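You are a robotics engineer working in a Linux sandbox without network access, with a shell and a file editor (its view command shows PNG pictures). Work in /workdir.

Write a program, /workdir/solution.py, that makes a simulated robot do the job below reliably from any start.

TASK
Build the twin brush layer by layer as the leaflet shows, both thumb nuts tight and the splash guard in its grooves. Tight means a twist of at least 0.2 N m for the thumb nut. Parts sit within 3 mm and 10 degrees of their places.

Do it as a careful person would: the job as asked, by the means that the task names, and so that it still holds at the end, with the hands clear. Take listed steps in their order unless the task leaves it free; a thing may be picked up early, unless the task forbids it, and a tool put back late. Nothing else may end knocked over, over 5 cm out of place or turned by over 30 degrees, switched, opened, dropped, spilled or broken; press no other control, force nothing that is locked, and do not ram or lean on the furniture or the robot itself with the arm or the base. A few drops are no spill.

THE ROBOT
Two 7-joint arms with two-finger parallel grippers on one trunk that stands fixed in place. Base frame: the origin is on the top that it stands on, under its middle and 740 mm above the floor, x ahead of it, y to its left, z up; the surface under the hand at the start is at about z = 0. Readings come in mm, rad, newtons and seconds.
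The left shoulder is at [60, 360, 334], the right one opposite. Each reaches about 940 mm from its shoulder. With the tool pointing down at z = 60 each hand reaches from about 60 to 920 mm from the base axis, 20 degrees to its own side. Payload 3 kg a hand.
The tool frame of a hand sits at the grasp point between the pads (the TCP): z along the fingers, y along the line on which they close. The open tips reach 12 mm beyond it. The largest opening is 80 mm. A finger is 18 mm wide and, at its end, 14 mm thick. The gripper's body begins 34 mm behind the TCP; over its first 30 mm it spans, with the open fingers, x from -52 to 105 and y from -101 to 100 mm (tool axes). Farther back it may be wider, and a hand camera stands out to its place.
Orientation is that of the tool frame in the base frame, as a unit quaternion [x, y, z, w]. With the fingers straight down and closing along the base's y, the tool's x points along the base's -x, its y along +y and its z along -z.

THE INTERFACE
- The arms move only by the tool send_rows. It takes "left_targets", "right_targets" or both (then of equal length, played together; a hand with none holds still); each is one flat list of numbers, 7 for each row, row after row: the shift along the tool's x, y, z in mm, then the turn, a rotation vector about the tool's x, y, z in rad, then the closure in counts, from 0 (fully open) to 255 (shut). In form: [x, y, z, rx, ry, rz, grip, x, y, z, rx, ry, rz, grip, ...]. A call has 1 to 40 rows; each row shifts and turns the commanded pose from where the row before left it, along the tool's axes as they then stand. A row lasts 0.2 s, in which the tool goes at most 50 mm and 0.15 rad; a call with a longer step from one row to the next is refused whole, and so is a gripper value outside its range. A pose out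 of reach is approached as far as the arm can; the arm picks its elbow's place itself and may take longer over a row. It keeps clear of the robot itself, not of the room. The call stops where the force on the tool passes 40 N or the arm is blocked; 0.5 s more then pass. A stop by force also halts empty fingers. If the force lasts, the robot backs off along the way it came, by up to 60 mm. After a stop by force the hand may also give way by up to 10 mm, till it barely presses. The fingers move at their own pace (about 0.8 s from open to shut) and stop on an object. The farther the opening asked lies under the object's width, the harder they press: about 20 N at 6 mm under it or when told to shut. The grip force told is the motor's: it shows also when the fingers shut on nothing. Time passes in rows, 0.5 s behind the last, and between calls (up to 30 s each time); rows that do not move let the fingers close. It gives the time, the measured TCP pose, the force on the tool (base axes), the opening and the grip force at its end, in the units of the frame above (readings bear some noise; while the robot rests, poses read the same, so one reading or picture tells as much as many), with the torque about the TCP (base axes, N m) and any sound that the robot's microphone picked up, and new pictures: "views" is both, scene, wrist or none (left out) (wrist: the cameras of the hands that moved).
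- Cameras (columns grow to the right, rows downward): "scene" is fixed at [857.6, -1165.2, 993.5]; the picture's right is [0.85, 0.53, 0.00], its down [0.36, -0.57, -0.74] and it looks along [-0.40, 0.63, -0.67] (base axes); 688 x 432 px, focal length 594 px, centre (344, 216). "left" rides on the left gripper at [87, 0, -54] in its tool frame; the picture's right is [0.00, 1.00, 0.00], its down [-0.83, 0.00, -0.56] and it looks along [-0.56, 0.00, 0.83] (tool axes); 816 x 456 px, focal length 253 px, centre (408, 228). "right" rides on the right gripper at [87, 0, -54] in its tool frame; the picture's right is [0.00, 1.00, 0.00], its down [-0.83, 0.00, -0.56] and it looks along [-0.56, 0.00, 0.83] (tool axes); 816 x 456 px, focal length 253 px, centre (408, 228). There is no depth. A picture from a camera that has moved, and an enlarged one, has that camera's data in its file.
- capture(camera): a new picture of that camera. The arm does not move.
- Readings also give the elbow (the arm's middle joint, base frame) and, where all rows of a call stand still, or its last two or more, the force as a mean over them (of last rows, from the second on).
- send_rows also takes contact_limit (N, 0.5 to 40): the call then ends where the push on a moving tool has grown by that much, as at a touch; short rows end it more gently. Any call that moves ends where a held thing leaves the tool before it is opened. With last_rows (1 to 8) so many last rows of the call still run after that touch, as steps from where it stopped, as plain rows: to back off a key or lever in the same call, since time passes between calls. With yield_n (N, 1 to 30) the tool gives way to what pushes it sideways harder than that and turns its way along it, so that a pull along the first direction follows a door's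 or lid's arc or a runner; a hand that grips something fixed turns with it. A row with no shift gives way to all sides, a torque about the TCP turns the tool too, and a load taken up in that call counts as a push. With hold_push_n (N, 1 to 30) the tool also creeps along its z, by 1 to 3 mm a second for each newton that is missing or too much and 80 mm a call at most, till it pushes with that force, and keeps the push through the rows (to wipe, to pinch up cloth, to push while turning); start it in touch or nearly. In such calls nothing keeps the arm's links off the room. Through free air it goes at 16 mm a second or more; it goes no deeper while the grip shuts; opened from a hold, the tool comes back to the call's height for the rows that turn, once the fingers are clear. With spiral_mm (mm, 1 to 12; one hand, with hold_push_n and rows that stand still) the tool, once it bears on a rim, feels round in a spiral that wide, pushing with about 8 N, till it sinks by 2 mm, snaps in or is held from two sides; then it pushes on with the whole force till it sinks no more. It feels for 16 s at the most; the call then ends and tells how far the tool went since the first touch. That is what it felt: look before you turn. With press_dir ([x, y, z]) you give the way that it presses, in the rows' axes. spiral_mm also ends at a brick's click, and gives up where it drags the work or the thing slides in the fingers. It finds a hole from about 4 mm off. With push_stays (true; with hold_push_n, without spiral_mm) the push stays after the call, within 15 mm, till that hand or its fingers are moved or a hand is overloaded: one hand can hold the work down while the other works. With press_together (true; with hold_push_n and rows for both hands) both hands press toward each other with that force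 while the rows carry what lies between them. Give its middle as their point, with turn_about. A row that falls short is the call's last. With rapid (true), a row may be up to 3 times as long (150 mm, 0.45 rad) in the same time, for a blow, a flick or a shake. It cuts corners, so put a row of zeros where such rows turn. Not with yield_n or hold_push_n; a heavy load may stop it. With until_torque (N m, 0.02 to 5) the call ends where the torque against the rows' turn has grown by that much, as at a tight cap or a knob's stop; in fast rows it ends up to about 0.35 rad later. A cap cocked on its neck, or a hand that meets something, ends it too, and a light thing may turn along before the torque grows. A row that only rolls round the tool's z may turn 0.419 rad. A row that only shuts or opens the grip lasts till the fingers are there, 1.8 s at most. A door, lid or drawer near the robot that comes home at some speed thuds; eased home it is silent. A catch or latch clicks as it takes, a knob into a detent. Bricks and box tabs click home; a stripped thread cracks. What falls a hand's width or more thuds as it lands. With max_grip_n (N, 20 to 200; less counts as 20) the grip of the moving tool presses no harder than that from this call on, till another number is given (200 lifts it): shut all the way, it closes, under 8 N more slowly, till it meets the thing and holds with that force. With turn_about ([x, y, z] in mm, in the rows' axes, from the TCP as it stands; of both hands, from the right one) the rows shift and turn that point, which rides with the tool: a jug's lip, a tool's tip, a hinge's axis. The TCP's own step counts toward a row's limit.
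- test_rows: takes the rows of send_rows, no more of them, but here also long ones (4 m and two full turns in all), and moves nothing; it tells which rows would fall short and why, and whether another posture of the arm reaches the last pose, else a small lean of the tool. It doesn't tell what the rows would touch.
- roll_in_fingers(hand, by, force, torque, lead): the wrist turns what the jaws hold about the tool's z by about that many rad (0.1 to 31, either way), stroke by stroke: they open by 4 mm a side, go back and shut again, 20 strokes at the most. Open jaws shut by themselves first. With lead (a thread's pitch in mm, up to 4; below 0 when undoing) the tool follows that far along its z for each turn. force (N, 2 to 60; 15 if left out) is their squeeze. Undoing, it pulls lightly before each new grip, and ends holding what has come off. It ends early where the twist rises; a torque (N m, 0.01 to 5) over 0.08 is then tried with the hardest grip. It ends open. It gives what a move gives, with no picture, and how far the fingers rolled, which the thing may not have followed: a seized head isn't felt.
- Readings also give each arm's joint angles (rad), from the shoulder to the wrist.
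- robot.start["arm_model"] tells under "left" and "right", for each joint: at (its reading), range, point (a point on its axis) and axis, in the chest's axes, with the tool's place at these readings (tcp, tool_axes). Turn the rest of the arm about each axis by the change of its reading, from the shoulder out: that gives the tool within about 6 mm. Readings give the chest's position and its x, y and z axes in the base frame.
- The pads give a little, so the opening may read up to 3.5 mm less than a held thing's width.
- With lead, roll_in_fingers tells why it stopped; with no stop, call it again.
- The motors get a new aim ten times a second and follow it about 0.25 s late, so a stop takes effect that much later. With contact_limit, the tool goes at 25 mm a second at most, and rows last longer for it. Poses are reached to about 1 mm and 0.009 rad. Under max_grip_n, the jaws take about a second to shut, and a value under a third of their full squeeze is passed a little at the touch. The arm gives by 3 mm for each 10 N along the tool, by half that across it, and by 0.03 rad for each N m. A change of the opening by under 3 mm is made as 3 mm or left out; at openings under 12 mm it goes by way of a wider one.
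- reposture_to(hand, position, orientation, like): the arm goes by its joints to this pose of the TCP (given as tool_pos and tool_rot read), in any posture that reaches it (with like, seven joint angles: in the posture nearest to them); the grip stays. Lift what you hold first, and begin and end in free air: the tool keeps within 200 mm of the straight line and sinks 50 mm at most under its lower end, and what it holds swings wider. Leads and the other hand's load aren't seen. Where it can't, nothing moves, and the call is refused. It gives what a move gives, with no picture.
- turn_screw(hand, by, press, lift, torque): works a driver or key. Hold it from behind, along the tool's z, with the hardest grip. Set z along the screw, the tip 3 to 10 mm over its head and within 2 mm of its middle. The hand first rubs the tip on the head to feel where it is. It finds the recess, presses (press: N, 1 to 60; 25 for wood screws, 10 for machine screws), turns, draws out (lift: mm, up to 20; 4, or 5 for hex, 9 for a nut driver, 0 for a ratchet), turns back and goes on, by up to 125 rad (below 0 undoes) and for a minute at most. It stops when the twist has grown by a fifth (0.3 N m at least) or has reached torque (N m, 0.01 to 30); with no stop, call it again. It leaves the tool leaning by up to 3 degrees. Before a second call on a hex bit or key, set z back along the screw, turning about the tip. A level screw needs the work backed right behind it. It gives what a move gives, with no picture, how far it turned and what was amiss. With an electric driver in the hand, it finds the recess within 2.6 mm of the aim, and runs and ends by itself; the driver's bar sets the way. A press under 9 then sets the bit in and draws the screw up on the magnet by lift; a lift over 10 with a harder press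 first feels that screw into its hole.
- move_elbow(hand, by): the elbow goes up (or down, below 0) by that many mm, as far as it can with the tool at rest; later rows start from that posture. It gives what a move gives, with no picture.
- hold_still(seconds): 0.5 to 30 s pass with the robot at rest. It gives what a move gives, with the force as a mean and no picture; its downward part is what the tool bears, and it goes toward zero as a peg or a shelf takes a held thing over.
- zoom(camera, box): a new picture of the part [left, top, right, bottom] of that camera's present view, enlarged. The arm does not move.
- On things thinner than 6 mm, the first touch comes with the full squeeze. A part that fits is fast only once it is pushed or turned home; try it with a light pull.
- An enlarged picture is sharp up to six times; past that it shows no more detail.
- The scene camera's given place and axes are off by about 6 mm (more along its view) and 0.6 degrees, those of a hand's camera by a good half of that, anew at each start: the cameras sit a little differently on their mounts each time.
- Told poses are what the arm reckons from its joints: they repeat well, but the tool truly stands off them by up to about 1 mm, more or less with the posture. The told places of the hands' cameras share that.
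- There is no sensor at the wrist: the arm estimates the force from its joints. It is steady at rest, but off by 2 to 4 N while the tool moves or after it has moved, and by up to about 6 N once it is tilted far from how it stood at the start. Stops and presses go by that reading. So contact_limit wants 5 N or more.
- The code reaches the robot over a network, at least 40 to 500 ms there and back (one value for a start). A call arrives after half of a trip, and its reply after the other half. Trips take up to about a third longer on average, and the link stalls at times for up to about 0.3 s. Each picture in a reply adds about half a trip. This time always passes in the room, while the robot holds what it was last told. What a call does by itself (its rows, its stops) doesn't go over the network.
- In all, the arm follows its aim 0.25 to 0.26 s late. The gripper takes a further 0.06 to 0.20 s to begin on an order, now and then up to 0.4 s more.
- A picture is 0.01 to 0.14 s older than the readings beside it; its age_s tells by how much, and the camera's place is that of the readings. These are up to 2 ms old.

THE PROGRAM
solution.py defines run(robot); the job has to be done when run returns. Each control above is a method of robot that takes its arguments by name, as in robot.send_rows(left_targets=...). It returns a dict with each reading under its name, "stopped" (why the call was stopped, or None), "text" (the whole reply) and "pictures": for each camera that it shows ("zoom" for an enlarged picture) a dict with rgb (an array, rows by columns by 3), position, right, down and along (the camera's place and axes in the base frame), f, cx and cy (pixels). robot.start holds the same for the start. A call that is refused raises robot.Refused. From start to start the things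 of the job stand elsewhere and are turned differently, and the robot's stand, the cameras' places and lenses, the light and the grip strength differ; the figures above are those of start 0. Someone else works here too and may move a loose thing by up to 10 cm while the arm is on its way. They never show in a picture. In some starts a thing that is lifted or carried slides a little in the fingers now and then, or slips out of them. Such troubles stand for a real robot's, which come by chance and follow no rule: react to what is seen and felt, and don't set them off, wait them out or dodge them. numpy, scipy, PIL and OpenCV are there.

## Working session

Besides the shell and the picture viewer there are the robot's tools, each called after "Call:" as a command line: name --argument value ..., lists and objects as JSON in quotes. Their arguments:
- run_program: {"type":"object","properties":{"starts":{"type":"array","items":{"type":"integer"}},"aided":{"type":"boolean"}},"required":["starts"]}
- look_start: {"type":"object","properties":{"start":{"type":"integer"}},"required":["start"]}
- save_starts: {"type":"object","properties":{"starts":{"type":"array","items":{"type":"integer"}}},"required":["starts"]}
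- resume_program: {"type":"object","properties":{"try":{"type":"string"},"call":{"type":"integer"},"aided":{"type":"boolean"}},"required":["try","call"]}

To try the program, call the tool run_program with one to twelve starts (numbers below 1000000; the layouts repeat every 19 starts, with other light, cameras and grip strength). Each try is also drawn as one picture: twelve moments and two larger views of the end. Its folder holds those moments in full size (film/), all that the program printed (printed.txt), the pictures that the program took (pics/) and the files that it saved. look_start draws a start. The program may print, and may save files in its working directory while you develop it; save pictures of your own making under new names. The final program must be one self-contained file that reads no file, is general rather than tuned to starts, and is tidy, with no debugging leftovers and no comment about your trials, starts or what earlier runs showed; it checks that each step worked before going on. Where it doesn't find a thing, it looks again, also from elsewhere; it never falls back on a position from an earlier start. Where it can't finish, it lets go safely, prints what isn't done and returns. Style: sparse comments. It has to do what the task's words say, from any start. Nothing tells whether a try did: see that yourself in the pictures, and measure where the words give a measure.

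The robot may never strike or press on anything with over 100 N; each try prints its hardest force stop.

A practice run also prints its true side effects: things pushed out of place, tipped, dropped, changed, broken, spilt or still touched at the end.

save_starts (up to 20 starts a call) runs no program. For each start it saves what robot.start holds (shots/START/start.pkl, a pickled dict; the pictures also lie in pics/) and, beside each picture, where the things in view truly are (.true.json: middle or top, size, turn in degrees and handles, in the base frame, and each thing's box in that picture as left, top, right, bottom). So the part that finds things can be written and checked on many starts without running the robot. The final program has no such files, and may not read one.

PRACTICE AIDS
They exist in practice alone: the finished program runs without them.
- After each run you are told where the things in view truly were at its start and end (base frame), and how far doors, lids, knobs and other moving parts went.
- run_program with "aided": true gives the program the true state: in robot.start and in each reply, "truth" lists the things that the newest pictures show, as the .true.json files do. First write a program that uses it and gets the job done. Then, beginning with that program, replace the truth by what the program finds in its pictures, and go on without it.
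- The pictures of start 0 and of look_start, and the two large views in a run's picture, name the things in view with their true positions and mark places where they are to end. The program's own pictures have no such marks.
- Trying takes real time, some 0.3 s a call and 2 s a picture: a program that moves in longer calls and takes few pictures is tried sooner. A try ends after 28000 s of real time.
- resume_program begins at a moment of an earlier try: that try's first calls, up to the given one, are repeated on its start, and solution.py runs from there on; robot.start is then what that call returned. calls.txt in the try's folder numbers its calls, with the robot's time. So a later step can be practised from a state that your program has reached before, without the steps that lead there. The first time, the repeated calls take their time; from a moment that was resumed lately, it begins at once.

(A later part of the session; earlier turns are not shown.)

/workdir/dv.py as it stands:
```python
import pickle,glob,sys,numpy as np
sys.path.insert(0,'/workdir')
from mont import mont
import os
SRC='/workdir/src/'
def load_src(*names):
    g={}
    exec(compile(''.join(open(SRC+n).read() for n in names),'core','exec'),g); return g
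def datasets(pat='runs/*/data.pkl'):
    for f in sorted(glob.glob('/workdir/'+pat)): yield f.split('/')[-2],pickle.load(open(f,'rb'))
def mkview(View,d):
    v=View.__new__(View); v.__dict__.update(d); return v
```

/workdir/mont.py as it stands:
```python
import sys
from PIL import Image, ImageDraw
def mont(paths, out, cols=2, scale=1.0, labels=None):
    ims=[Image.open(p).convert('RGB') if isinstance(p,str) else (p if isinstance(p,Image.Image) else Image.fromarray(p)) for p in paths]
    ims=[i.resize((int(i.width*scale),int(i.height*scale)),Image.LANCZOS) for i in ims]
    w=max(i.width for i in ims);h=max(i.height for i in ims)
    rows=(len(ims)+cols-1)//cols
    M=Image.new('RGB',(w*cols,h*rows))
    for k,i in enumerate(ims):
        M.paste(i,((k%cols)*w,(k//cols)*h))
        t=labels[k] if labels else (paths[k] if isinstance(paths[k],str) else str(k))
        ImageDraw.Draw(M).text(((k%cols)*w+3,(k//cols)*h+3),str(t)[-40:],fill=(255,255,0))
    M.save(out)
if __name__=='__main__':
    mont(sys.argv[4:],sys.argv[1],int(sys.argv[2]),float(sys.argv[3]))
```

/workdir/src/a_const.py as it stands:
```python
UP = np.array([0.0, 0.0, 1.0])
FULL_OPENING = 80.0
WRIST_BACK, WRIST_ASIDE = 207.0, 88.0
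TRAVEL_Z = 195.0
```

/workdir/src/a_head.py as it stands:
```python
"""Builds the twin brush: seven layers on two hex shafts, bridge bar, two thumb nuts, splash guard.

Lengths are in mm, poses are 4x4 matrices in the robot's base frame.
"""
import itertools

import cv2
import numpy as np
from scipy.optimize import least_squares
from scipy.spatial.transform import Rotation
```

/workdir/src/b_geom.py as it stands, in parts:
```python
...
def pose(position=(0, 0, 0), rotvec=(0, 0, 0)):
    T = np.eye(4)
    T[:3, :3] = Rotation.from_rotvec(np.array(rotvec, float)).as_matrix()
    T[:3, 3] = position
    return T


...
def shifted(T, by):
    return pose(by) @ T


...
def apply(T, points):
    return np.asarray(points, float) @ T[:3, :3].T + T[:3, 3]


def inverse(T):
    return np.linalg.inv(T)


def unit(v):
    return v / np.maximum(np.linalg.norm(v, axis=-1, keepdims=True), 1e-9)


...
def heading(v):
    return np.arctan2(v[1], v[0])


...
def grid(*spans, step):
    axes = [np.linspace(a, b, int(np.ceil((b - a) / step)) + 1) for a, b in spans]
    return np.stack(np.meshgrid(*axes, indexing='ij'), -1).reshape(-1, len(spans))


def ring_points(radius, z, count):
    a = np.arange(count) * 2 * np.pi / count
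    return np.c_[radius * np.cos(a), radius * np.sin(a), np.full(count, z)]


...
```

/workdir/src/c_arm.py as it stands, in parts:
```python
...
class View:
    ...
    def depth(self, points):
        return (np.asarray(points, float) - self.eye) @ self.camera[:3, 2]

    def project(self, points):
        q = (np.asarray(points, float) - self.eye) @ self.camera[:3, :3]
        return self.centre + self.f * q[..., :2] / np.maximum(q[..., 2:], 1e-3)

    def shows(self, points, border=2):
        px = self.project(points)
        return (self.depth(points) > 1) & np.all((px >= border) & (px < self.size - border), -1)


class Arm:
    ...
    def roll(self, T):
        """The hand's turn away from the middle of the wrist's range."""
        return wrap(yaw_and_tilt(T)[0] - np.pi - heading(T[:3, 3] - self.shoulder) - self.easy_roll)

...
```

View /workdir/v/a.png

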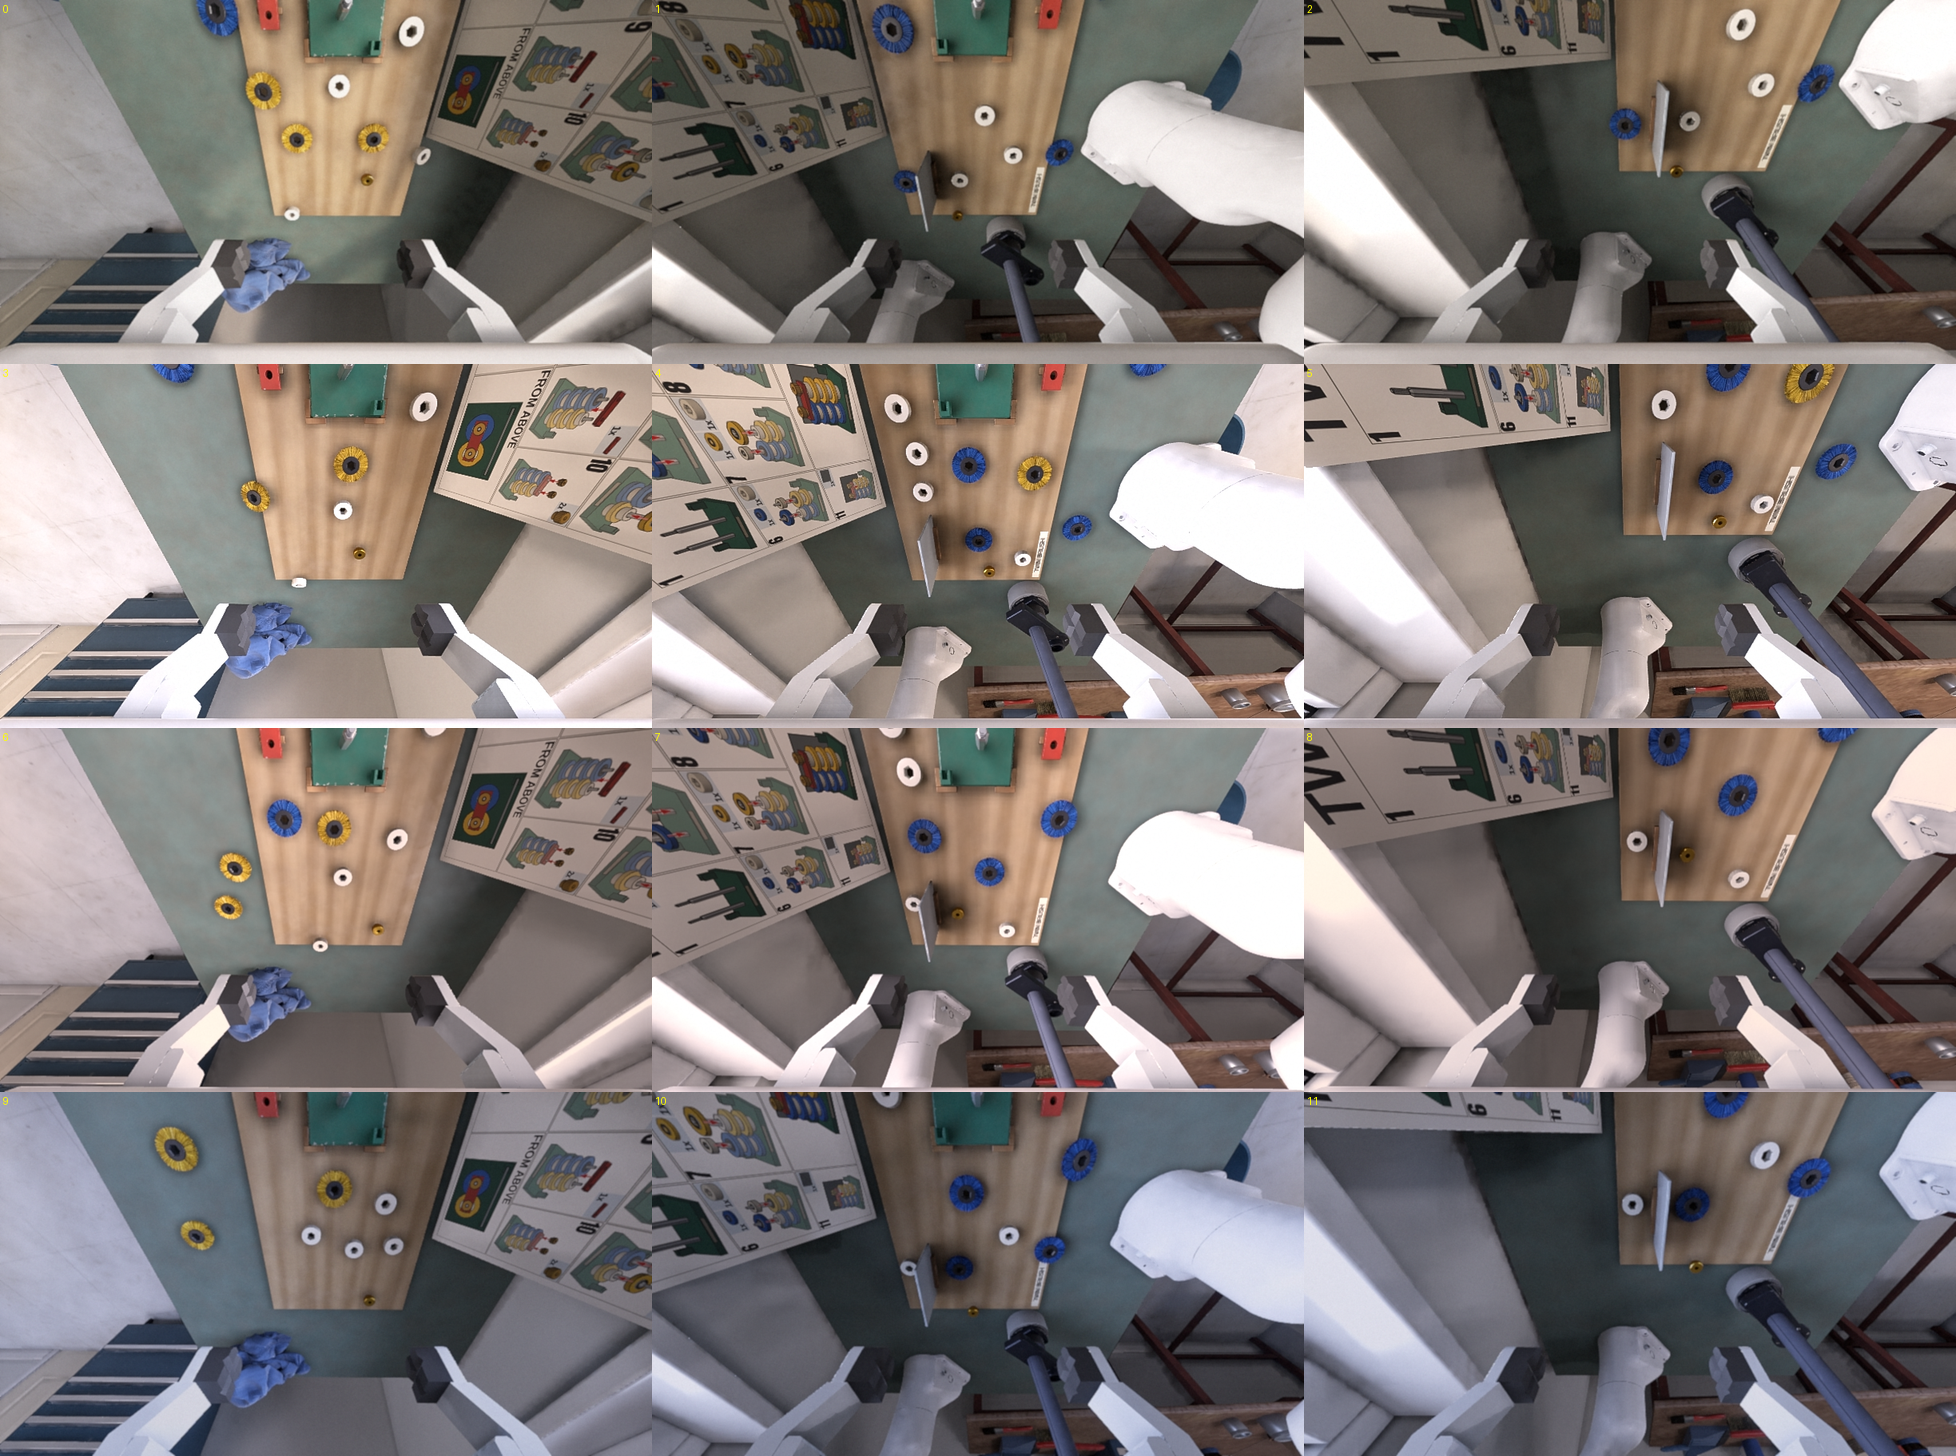

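View /workdir/v/b.png

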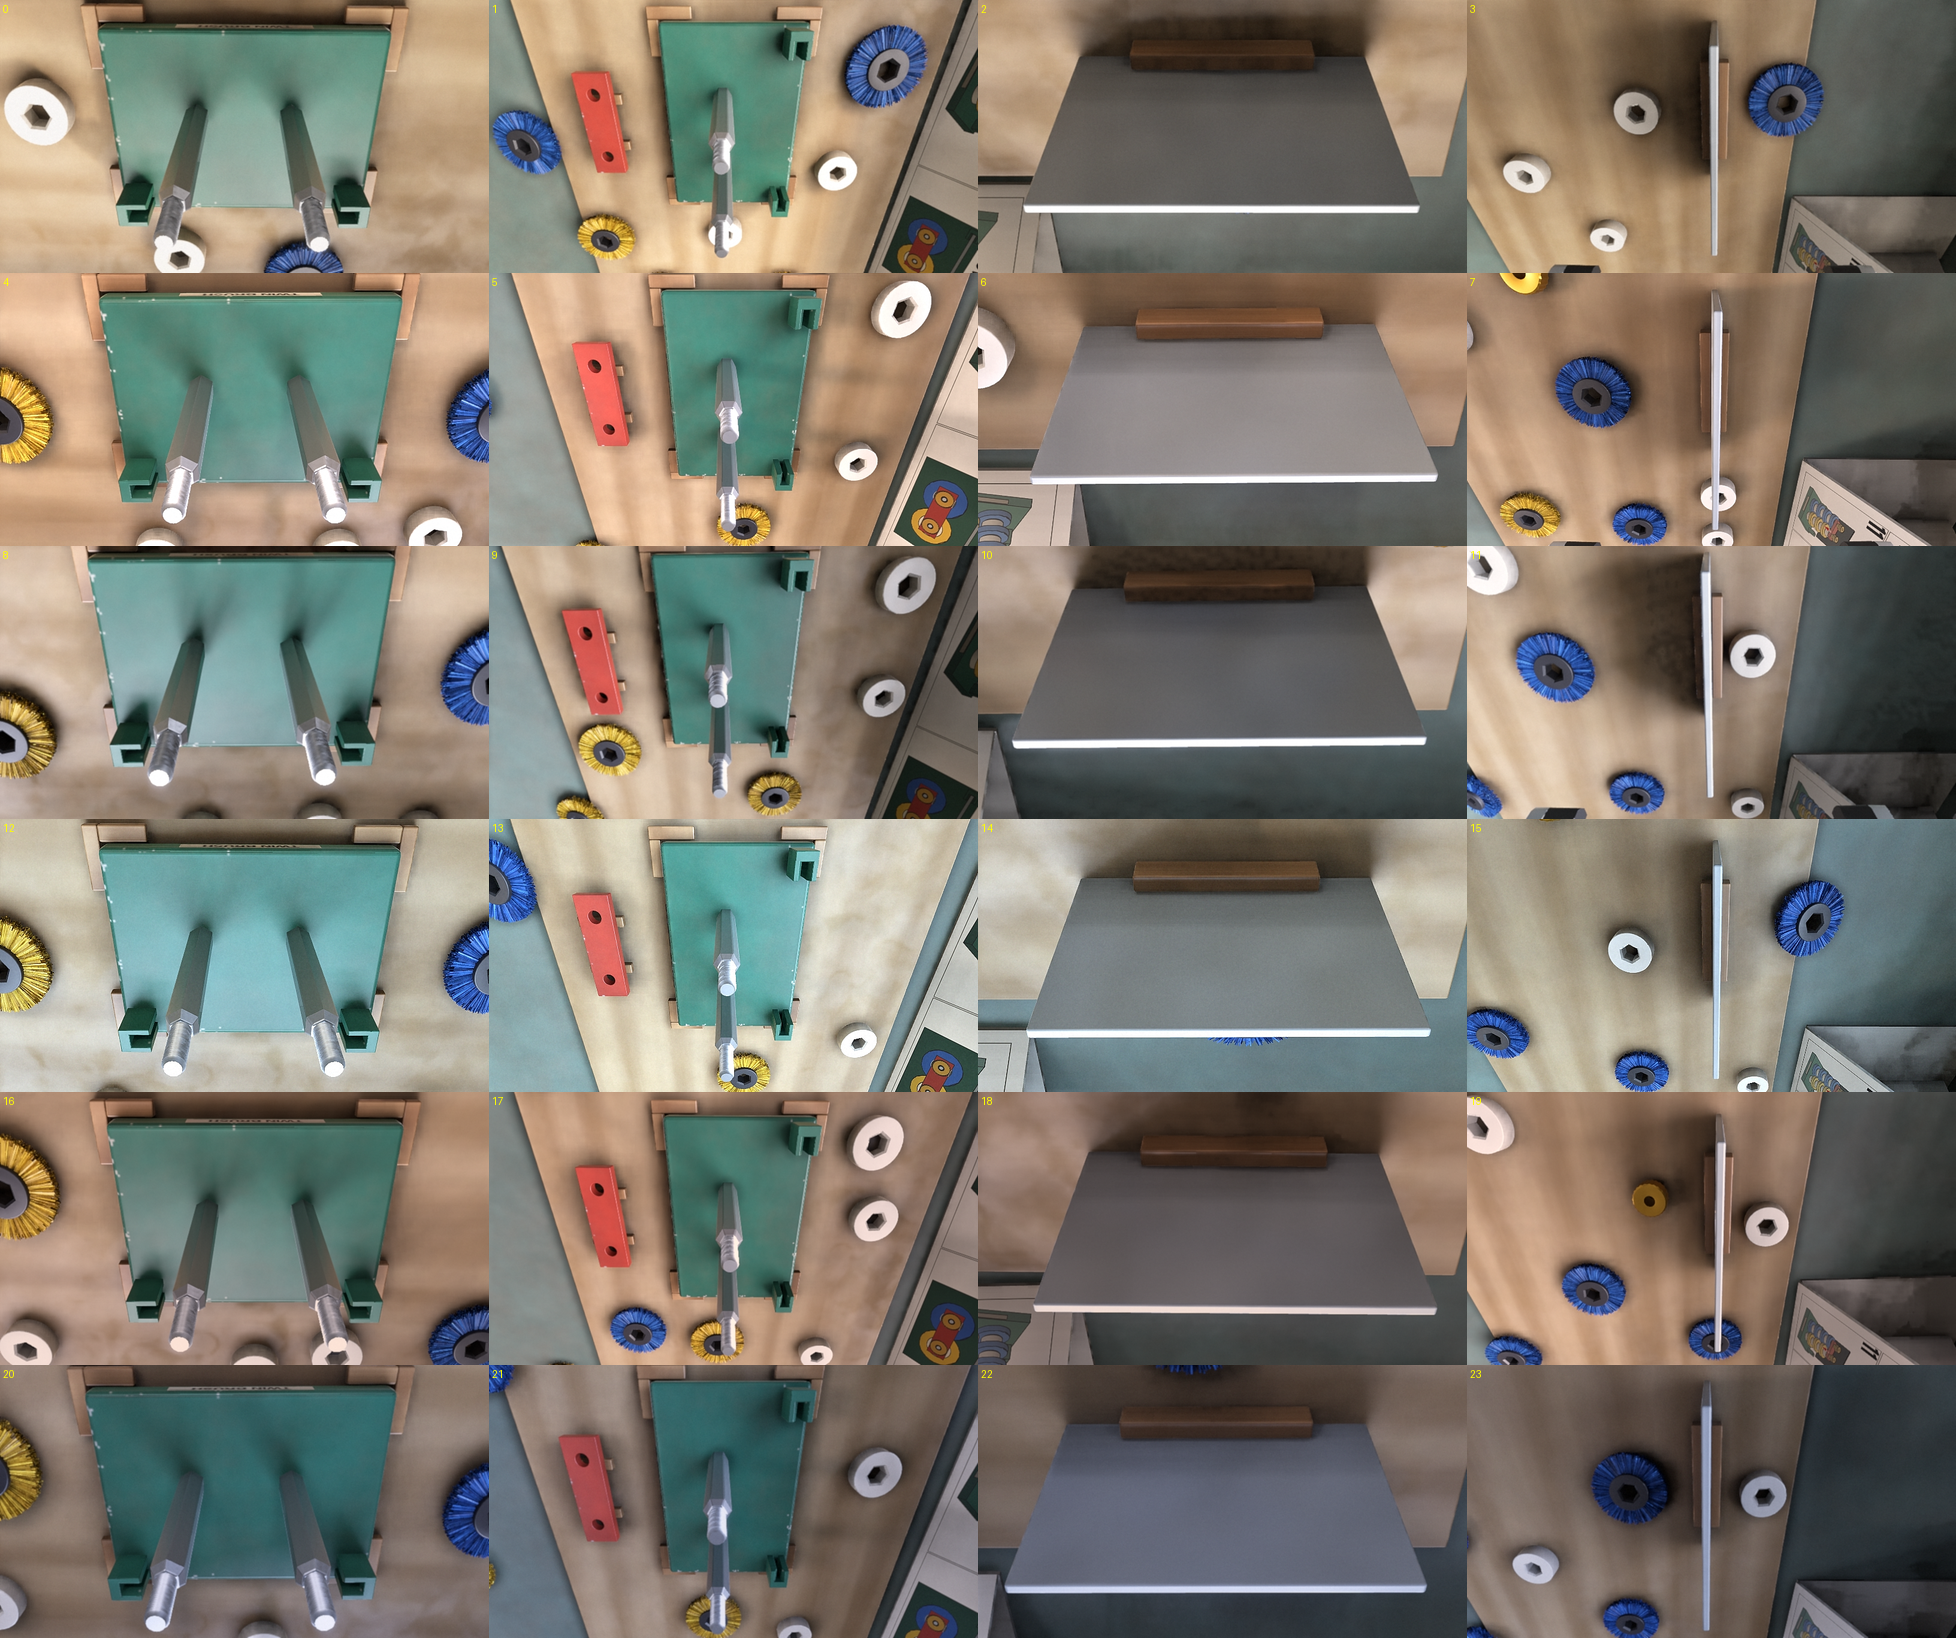

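```bash
cd /workdir/src && cat > d_fit.py <<'E'
# ---------------------------------------------------------------- fitting outlines to pictures
# A model is a function of the eye's place (in the thing's axes) that gives rows [point, tangent] of its visible edges.

def line(a, b, step=2.0):
    a, b = np.array(a, float), np.array(b, float)
    count = max(2, int(round(np.linalg.norm(b - a) / step)))
    k = 0.08 + 0.84 * (np.arange(count)[:, None] + 0.5) / count
    return np.c_[a + k * (b - a), np.tile(unit(b - a), (count, 1))]


def polygon(corners, step=2.0):
    return np.vstack([line(a, b, step) for a, b in zip(corners, np.roll(corners, -1, 0))])


def rectangle(x0, x1, y0, y1, z, step=3.0):
    return polygon(np.array([(x0, y0, z), (x1, y0, z), (x1, y1, z), (x0, y1, z)]), step)


def circle(radius, z, count=48, x=0.0):
    p = ring_points(1.0, 0.0, count)
    return np.c_[p * radius + (x, 0, z), np.cross(UP, p)]


def facing(rim, eye):
    """Those rows of a level, anticlockwise rim whose outer wall faces the eye."""
    return np.sum(np.cross(rim[:, 3:], UP) * (eye - rim[:, :3]), 1) > 0


def flanks(radius, bottom, top, eye, x=0.0, step=2.0):
    """The two outlines of an upright cylinder."""
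    towards = eye - (x, 0, 0)
    spread = np.arccos(min(1.0, radius / max(np.hypot(*towards[:2]), 1e-6)))
    if spread < 0.5:
        return np.zeros((0, 6))
    feet = [np.array([x + radius * np.cos(a), radius * np.sin(a), 0]) for a in heading(towards) + np.array([spread, -spread])]
    return np.vstack([line(p + bottom * UP, p + top * UP, step) for p in feet])


def beside_pole(edges, eye, x, radius, bottom, top):
    """Those rows that an upright pole at (x, 0) does not hide."""
    ray = eye - edges[:, :3]
    offset = (x, 0) - edges[:, :2]
    k = np.sum(offset * ray[:, :2], 1) / np.maximum(np.sum(ray[:, :2] ** 2, 1), 1e-6)
    k = np.clip(k, np.maximum((bottom - edges[:, 2]) / ray[:, 2], 0), np.maximum((top - edges[:, 2]) / ray[:, 2], 0))
    return (np.linalg.norm(k[:, None] * ray[:, :2] - offset, axis=1) > radius) | (edges[:, 2] > top)


def trace(view, edges, T):
    """Pixels and picture normals of edges placed by T."""
    points = apply(T, edges[:, :3])
    px = view.project(points)
    along = unit(view.project(points + 0.3 * edges[:, 3:] @ T[:3, :3].T) - px)
    return px, np.c_[-along[:, 1], along[:, 0]]


def visible(view, model, T):
    edges = model(apply(inverse(T), view.eye))
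    return edges[view.shows(apply(T, edges[:, :3]))]


def pixels_per_mm(view, T):
    return view.f / max(float(view.depth(T[:3, 3])), 20.0)


def toned(view):
    if not hasattr(view, 'toned'):
        view.toned = cv2.GaussianBlur(np.sqrt(view.rgb.astype(np.float32) + 4), (0, 0), 1.0)
    return view.toned


def edge_maps(view, shrink, bins=12):
    """For each direction, how clearly an edge with that normal lies at or near each pixel."""
    small = cv2.resize(toned(view), None, fx=1 / shrink, fy=1 / shrink, interpolation=cv2.INTER_AREA)
    gx, gy = (cv2.Sobel(small, cv2.CV_32F, *d, scale=1 / 8) for d in ((1, 0), (0, 1)))
    xx, xy, yy = (np.sum(a * b, 2) for a, b in ((gx, gx), (gx, gy), (gy, gy)))
    size = np.sqrt(xx + yy)
    clear = size / (size + 0.35) * (size > 0.75 * cv2.dilate(size, np.ones((3, 3), np.uint8)))
    angle = 0.5 * np.arctan2(2 * xy, xx - yy)
    maps = [clear * np.abs(np.cos(angle - k * np.pi / bins)) ** 12 for k in range(bins)]
    maps = [cv2.GaussianBlur(cv2.dilate(m, np.ones((2, 2), np.uint8)), (0, 0), 0.9) for m in maps]
    return np.stack(maps)


def search(view, model, guesses, shifts, keep, grain=0.7):
    """The best few of the guessed poses, each tried at all the shifts."""
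    shrink = max(1.0, grain * pixels_per_mm(view, guesses[0]))
    maps = edge_maps(view, shrink)
    bins, height, width = maps.shape
    found = []
    for T in guesses:
        edges = model(apply(inverse(T), view.eye))
        edges = edges[::1 + len(edges) // 160]
        direction = np.round(heading(trace(view, edges, T)[1].T) * bins / np.pi).astype(int) % bins
        px = (view.project(apply(T, edges[:, :3]) + shifts[:, None]) + 0.5) / shrink
        x, y = np.floor(px + 0.5).astype(int).transpose(2, 0, 1)
        inside = (x >= 0) & (x < width) & (y >= 0) & (y < height)
        score = np.mean(maps[direction, np.clip(y, 0, height - 1), np.clip(x, 0, width - 1)] * inside, 1)
        found.append((score.max(), shifted(T, shifts[score.argmax()])))
    return [T for _, T in sorted(found, key=lambda f: -f[0])[:keep]]


def match(view, edges, T, reach):
    """For each edge row the nearest strong picture edge within reach (px): place, normal, weight."""
    px, normal = trace(view, edges, T)
    steps = np.arange(-np.ceil(reach) - 2, np.ceil(reach) + 3)
    profile = 0
    for side in (-2, 0, 2):
        at = (px + side * normal[:, ::-1] * (1, -1))[:, None] + steps[:, None] * normal[:, None]
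        profile = profile + cv2.remap(toned(view), at.astype(np.float32), None, cv2.INTER_LINEAR,
                                      borderMode=cv2.BORDER_REPLICATE) / 3
    slope = np.linalg.norm(profile[:, 2:] - profile[:, :-2], axis=2) / 2
    before, here, after = slope[:, :-2], slope[:, 1:-1], slope[:, 2:]
    worth = (here >= before) * (here > after) * here / (here + 0.5) * np.exp(-0.5 * (steps[2:-2] / (0.8 * reach)) ** 2)
    at = (np.arange(len(px)), worth.argmax(1))
    bend = np.minimum(before[at] - 2 * here[at] + after[at], -1e-6)
    offset = steps[2:-2][at[1]] + np.clip(0.5 * (before[at] - after[at]) / bend, -0.5, 0.5)
    weight = (worth[at] > 0) * here[at] ** 2 / (here[at] ** 2 + 0.2 ** 2)
    return px + offset[:, None] * normal, normal, weight


def support(view, model, T):
    """The share of the model's edges that the picture bears out."""
    edges = visible(view, model, T)
    if len(edges) < 12:
        return 0.0
    tolerance = max(1.0, 0.15 * pixels_per_mm(view, T))
    target, normal, weight = match(view, edges, T, 2 * tolerance)
    miss = np.sum((trace(view, edges, T)[0] - target) * normal, 1)
    whole = len(model(apply(inverse(T), view.eye)))
    return float(np.sum(weight * np.exp(-0.5 * (miss / tolerance) ** 2)) / max(len(edges), 0.7 * whole))


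def refine(views, model, T, reaches=(1.6, 1.0, 0.6, 0.4, 0.3), free=(0, 1, 2, 3, 4, 5)):
    """Pulls the model onto the picture edges; reaches in mm, free among its own shifts and turns."""
    free = list(free)
    for reach in reaches:
        rows, misses = [], []
        for view in views:
            edges = visible(view, model, T)
            if len(edges) < 12:
                continue
            pixels = max(2.0, reach * pixels_per_mm(view, T))
            target, normal, weight = match(view, edges, T, pixels)
            miss = np.sum((target - trace(view, edges, T)[0]) * normal, 1)
            weight = np.sqrt(weight / (1 + (miss / (0.35 * pixels)) ** 2))
            q = (apply(T, edges[:, :3]) - view.eye) @ view.camera[:3, :3]
            pull = np.c_[normal, -np.sum(normal * q[:, :2], 1) / q[:, 2]] * view.f / q[:, 2:]
            pull = pull @ view.camera[:3, :3].T @ T[:3, :3]
            rows.append(np.c_[pull, np.cross(edges[:, :3], pull)][:, free] * weight[:, None])
            misses.append(miss * weight)
        if not rows:
            break
        J, miss = np.vstack(rows), np.concatenate(misses)
        change = np.zeros(6)
        change[free] = np.linalg.solve(J.T @ J + np.diag(np.repeat([0.1, 40.0], 3)[free]), J.T @ miss)
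        T = T @ pose(change[:3], change[3:])
    return T


E
cd .. && cat > fitbase.py <<'E'
from dv import *
import cv2
g=load_src('a_head.py','a_const.py','b_geom.py','c_arm.py','d_fit.py'); globals().update(g)
D=dict(sx=26,hexR=6.93,sh=117,tr=4,tipr=3,tipz=145,a=72,f=45,b=60,top=25,p0=57.,p1=72.,q0=42,q1=58,pz=49,g1=67,gv0=47,gv1=53)
def groups(d,eye):
    G={}
    for s in (-1,1):
        x=s*d['sx']
        c=np.roll(ring_points(d['hexR'],d['sh'],12),-1,0)[::2]+(x,0,0)
        nrm=c+np.roll(c,-1,0)-2*np.array([x,0,d['sh']]); fr=np.sum(nrm*(eye-c),1)>0
        G['sil%d'%s]=np.vstack([line(c[i]*(1,1,0)+(0,0,35),c[i],5) for i in range(6) if fr[i]!=fr[i-1]])
        G['shoulder%d'%s]=np.vstack([np.c_[c[i]+k*(c[(i+1)%6]-c[i]),unit(c[(i+1)%6]-c[i])] if 0 else np.r_[c[i]+k*(c[(i+1)%6]-c[i]),unit(c[(i+1)%6]-c[i])] for i in range(6) if fr[i] for k in (.2,.4,.6,.8)])
        G['thr%d'%s]=flanks(d['tr'],127,142,eye,x)
        G['tip%d'%s]=circle(d['tipr'],d['tipz'],20,x)
        z=d['pz']; P=lambda u,v:np.array([s*u,v,z])
        def ln(a,b,n=5): k=np.linspace(.15,.85,n)[:,None]; return np.c_[a+k*(b-a),np.tile(unit(b-a),(n,1))]
        G['post%d'%s]=np.vstack([ln(P(d['p0'],d['q0']),P(d['p1'],d['q0'])),ln(P(d['p1'],d['q0']),P(d['p1'],d['q1'])),ln(P(d['p1'],d['q1']),P(d['p0'],d['q1']))])
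        G['groove%d'%s]=np.vstack([ln(P(d['p0'],d['gv0']),P(d['g1'],d['gv0'])),ln(P(d['g1'],d['gv0']),P(d['g1'],d['gv1']),3),ln(P(d['g1'],d['gv1']),P(d['p0'],d['gv1']))])
    z=d['top'];a=d['a']
    Q=[np.array(q,float) for q in ((-a,-d['f'],z),(a,-d['f'],z),(a,d['b'],z),(-a,d['b'],z))]
    G['plate']=np.vstack([ln(Q[i],Q[(i+1)%4],20) for i in range(4)])
    return G
def model_for(d): return lambda eye: np.vstack(list(groups(d,eye).values()))
def overlay(v,edges,T,col=(255,0,0),k=2):
    im=cv2.resize(v.rgb,None,fx=k,fy=k,interpolation=cv2.INTER_CUBIC)
    for p in (trace(v,edges,T)[0]+.5)*k-.5: cv2.circle(im,(int(round(p[0]*16)),int(round(p[1]*16))),20,col,-1,cv2.LINE_AA,4)
    return im
if __name__=='__main__':
    S=[]
    for n,d in datasets():
        vs=[mkview(View,d['base%d'%i]) for i in range(6)]
        S.append([n,vs,[search(v,model_for(D),[d['B']],grid((-8,8),(-8,8),(-6,6),step=1.2),1,grain=1.0)[0] for v in vs]])
    keys=[k for k in D if k!='sx']
    for it,reach in enumerate((2,1.5,1,1,.7,.5,.4)):
        obs=[]
        for n,vs,Ts in S:
            for i,v in enumerate(vs):
                Ts[i]=T=refine([v],model_for(D),Ts[i],(reach,reach),free=(0,1,2,5) if it<2 else range(6))
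                eye=apply(inverse(T),v.eye); e=model_for(D)(eye)
                t,nr,w=match(v,e,T,max(2,reach*pixels_per_mm(v,T))); w=w*v.shows(apply(T,e[:,:3]))
                obs.append((v,T,eye,t,nr,np.sqrt(w)))
        rows=[];mis=[]
        for v,T,eye,t,nr,w in obs:
            f=lambda d,T:np.sum((trace(v,model_for(d)(eye),T)[0]-t)*nr,1)
            r=f(D,T); w=w/np.sqrt(1+(r/(reach*1.0))**2)
            try: Jd=np.array([(f({**D,k:D[k]+1e-3},T)-r)/1e-3 for k in keys]).T*w[:,None]
            except ValueError: continue
            Jp=np.array([(f(D,T@pose(x[:3],x[3:]))-r)/1e-5 for x in np.eye(6)*1e-5]).T*w[:,None]
            Pj=lambda A:A-Jp@np.linalg.lstsq(Jp,A,rcond=None)[0]
            rows.append(Pj(Jd));mis.append(Pj(r*w))
        J=np.vstack(rows);r=np.concatenate(mis); reg=np.array([1e6 if k=='tipz' else 1 for k in keys])
        dx=-np.linalg.solve(J.T@J+np.diag(reg),J.T@r)
        for k,x in zip(keys,dx): D[k]+=x
        print(reach,r.std().round(3),{k:round(float(x),2) for k,x in D.items()})
    n,vs,Ts=S[1]
    mont([overlay(vs[i],visible(vs[i],model_for(D),Ts[i]),Ts[i])[:,300:1340] for i in (0,1)],'v/a.png',2,1)
    pickle.dump((D,[(n,Ts) for n,vs,Ts in S]),open('basefit.pkl','wb'))
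E
time python3 fitbase.py
```

```text
2 0.88 {'sx': 26.0, 'hexR': 6.96, 'sh': 116.84, 'tr': 3.98, 'tipr': 3.09, 'tipz': 145.0, 'a': 72.64, 'f': 44.93, 'b': 60.06, 'top': 24.42, 'p0': 57.0, 'p1': 72.08, 'q0': 42.59, 'q1': 57.68, 'pz': 49.34, 'g1': 66.33, 'gv0': 46.95, 'gv1': 53.59}
1.5 0.663 {'sx': 26.0, 'hexR': 6.97, 'sh': 116.84, 'tr': 3.99, 'tipr': 3.1, 'tipz': 145.0, 'a': 72.98, 'f': 44.97, 'b': 60.16, 'top': 23.91, 'p0': 57.0, 'p1': 72.02, 'q0': 42.89, 'q1': 57.37, 'pz': 49.64, 'g1': 66.2, 'gv0': 46.84, 'gv1': 54.12}
1 0.472 {'sx': 26.0, 'hexR': 6.98, 'sh': 116.85, 'tr': 4.02, 'tipr': 3.08, 'tipz': 145.0, 'a': 73.18, 'f': 45.08, 'b': 60.3, 'top': 23.31, 'p0': 57.0, 'p1': 72.04, 'q0': 43.02, 'q1': 57.34, 'pz': 49.48, 'g1': 66.24, 'gv0': 46.82, 'gv1': 54.33}
1 0.461 {'sx': 26.0, 'hexR': 6.99, 'sh': 116.85, 'tr': 4.03, 'tipr': 3.07, 'tipz': 145.0, 'a': 73.28, 'f': 45.13, 'b': 60.36, 'top': 23.03, 'p0': 57.0, 'p1': 72.03, 'q0': 43.06, 'q1': 57.31, 'pz': 49.46, 'g1': 66.25, 'gv0': 46.77, 'gv1': 54.39}
0.7 0.37 {'sx': 26.0, 'hexR': 7.0, 'sh': 116.86, 'tr': 4.05, 'tipr': 3.07, 'tipz': 145.0, 'a': 73.31, 'f': 45.17, 'b': 60.38, 'top': 22.9, 'p0': 57.0, 'p1': 72.03, 'q0': 43.07, 'q1': 57.28, 'pz': 49.43, 'g1': 66.26, 'gv0': 46.72, 'gv1': 54.4}
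0.5 0.295 {'sx': 26.0, 'hexR': 7.01, 'sh': 116.87, 'tr': 4.05, 'tipr': 3.06, 'tipz': 145.0, 'a': 73.33, 'f': 45.21, 'b': 60.39, 'top': 22.8, 'p0': 57.0, 'p1': 72.04, 'q0': 43.07, 'q1': 57.26, 'pz': 49.39, 'g1': 66.28, 'gv0': 46.67, 'gv1': 54.41}
0.4 0.252 {'sx': 26.0, 'hexR': 7.02, 'sh': 116.87, 'tr': 4.06, 'tipr': 3.06, 'tipz': 145.0, 'a': 73.35, 'f': 45.25, 'b': 60.41, 'top': 22.71, 'p0': 57.0, 'p1': 72.06, 'q0': 43.06, 'q1': 57.25, 'pz': 49.34, 'g1': 66.29, 'gv0': 46.63, 'gv1': 54.41}
real	0m10.792s
user	0m10.354s
sys	0m0.524s
```

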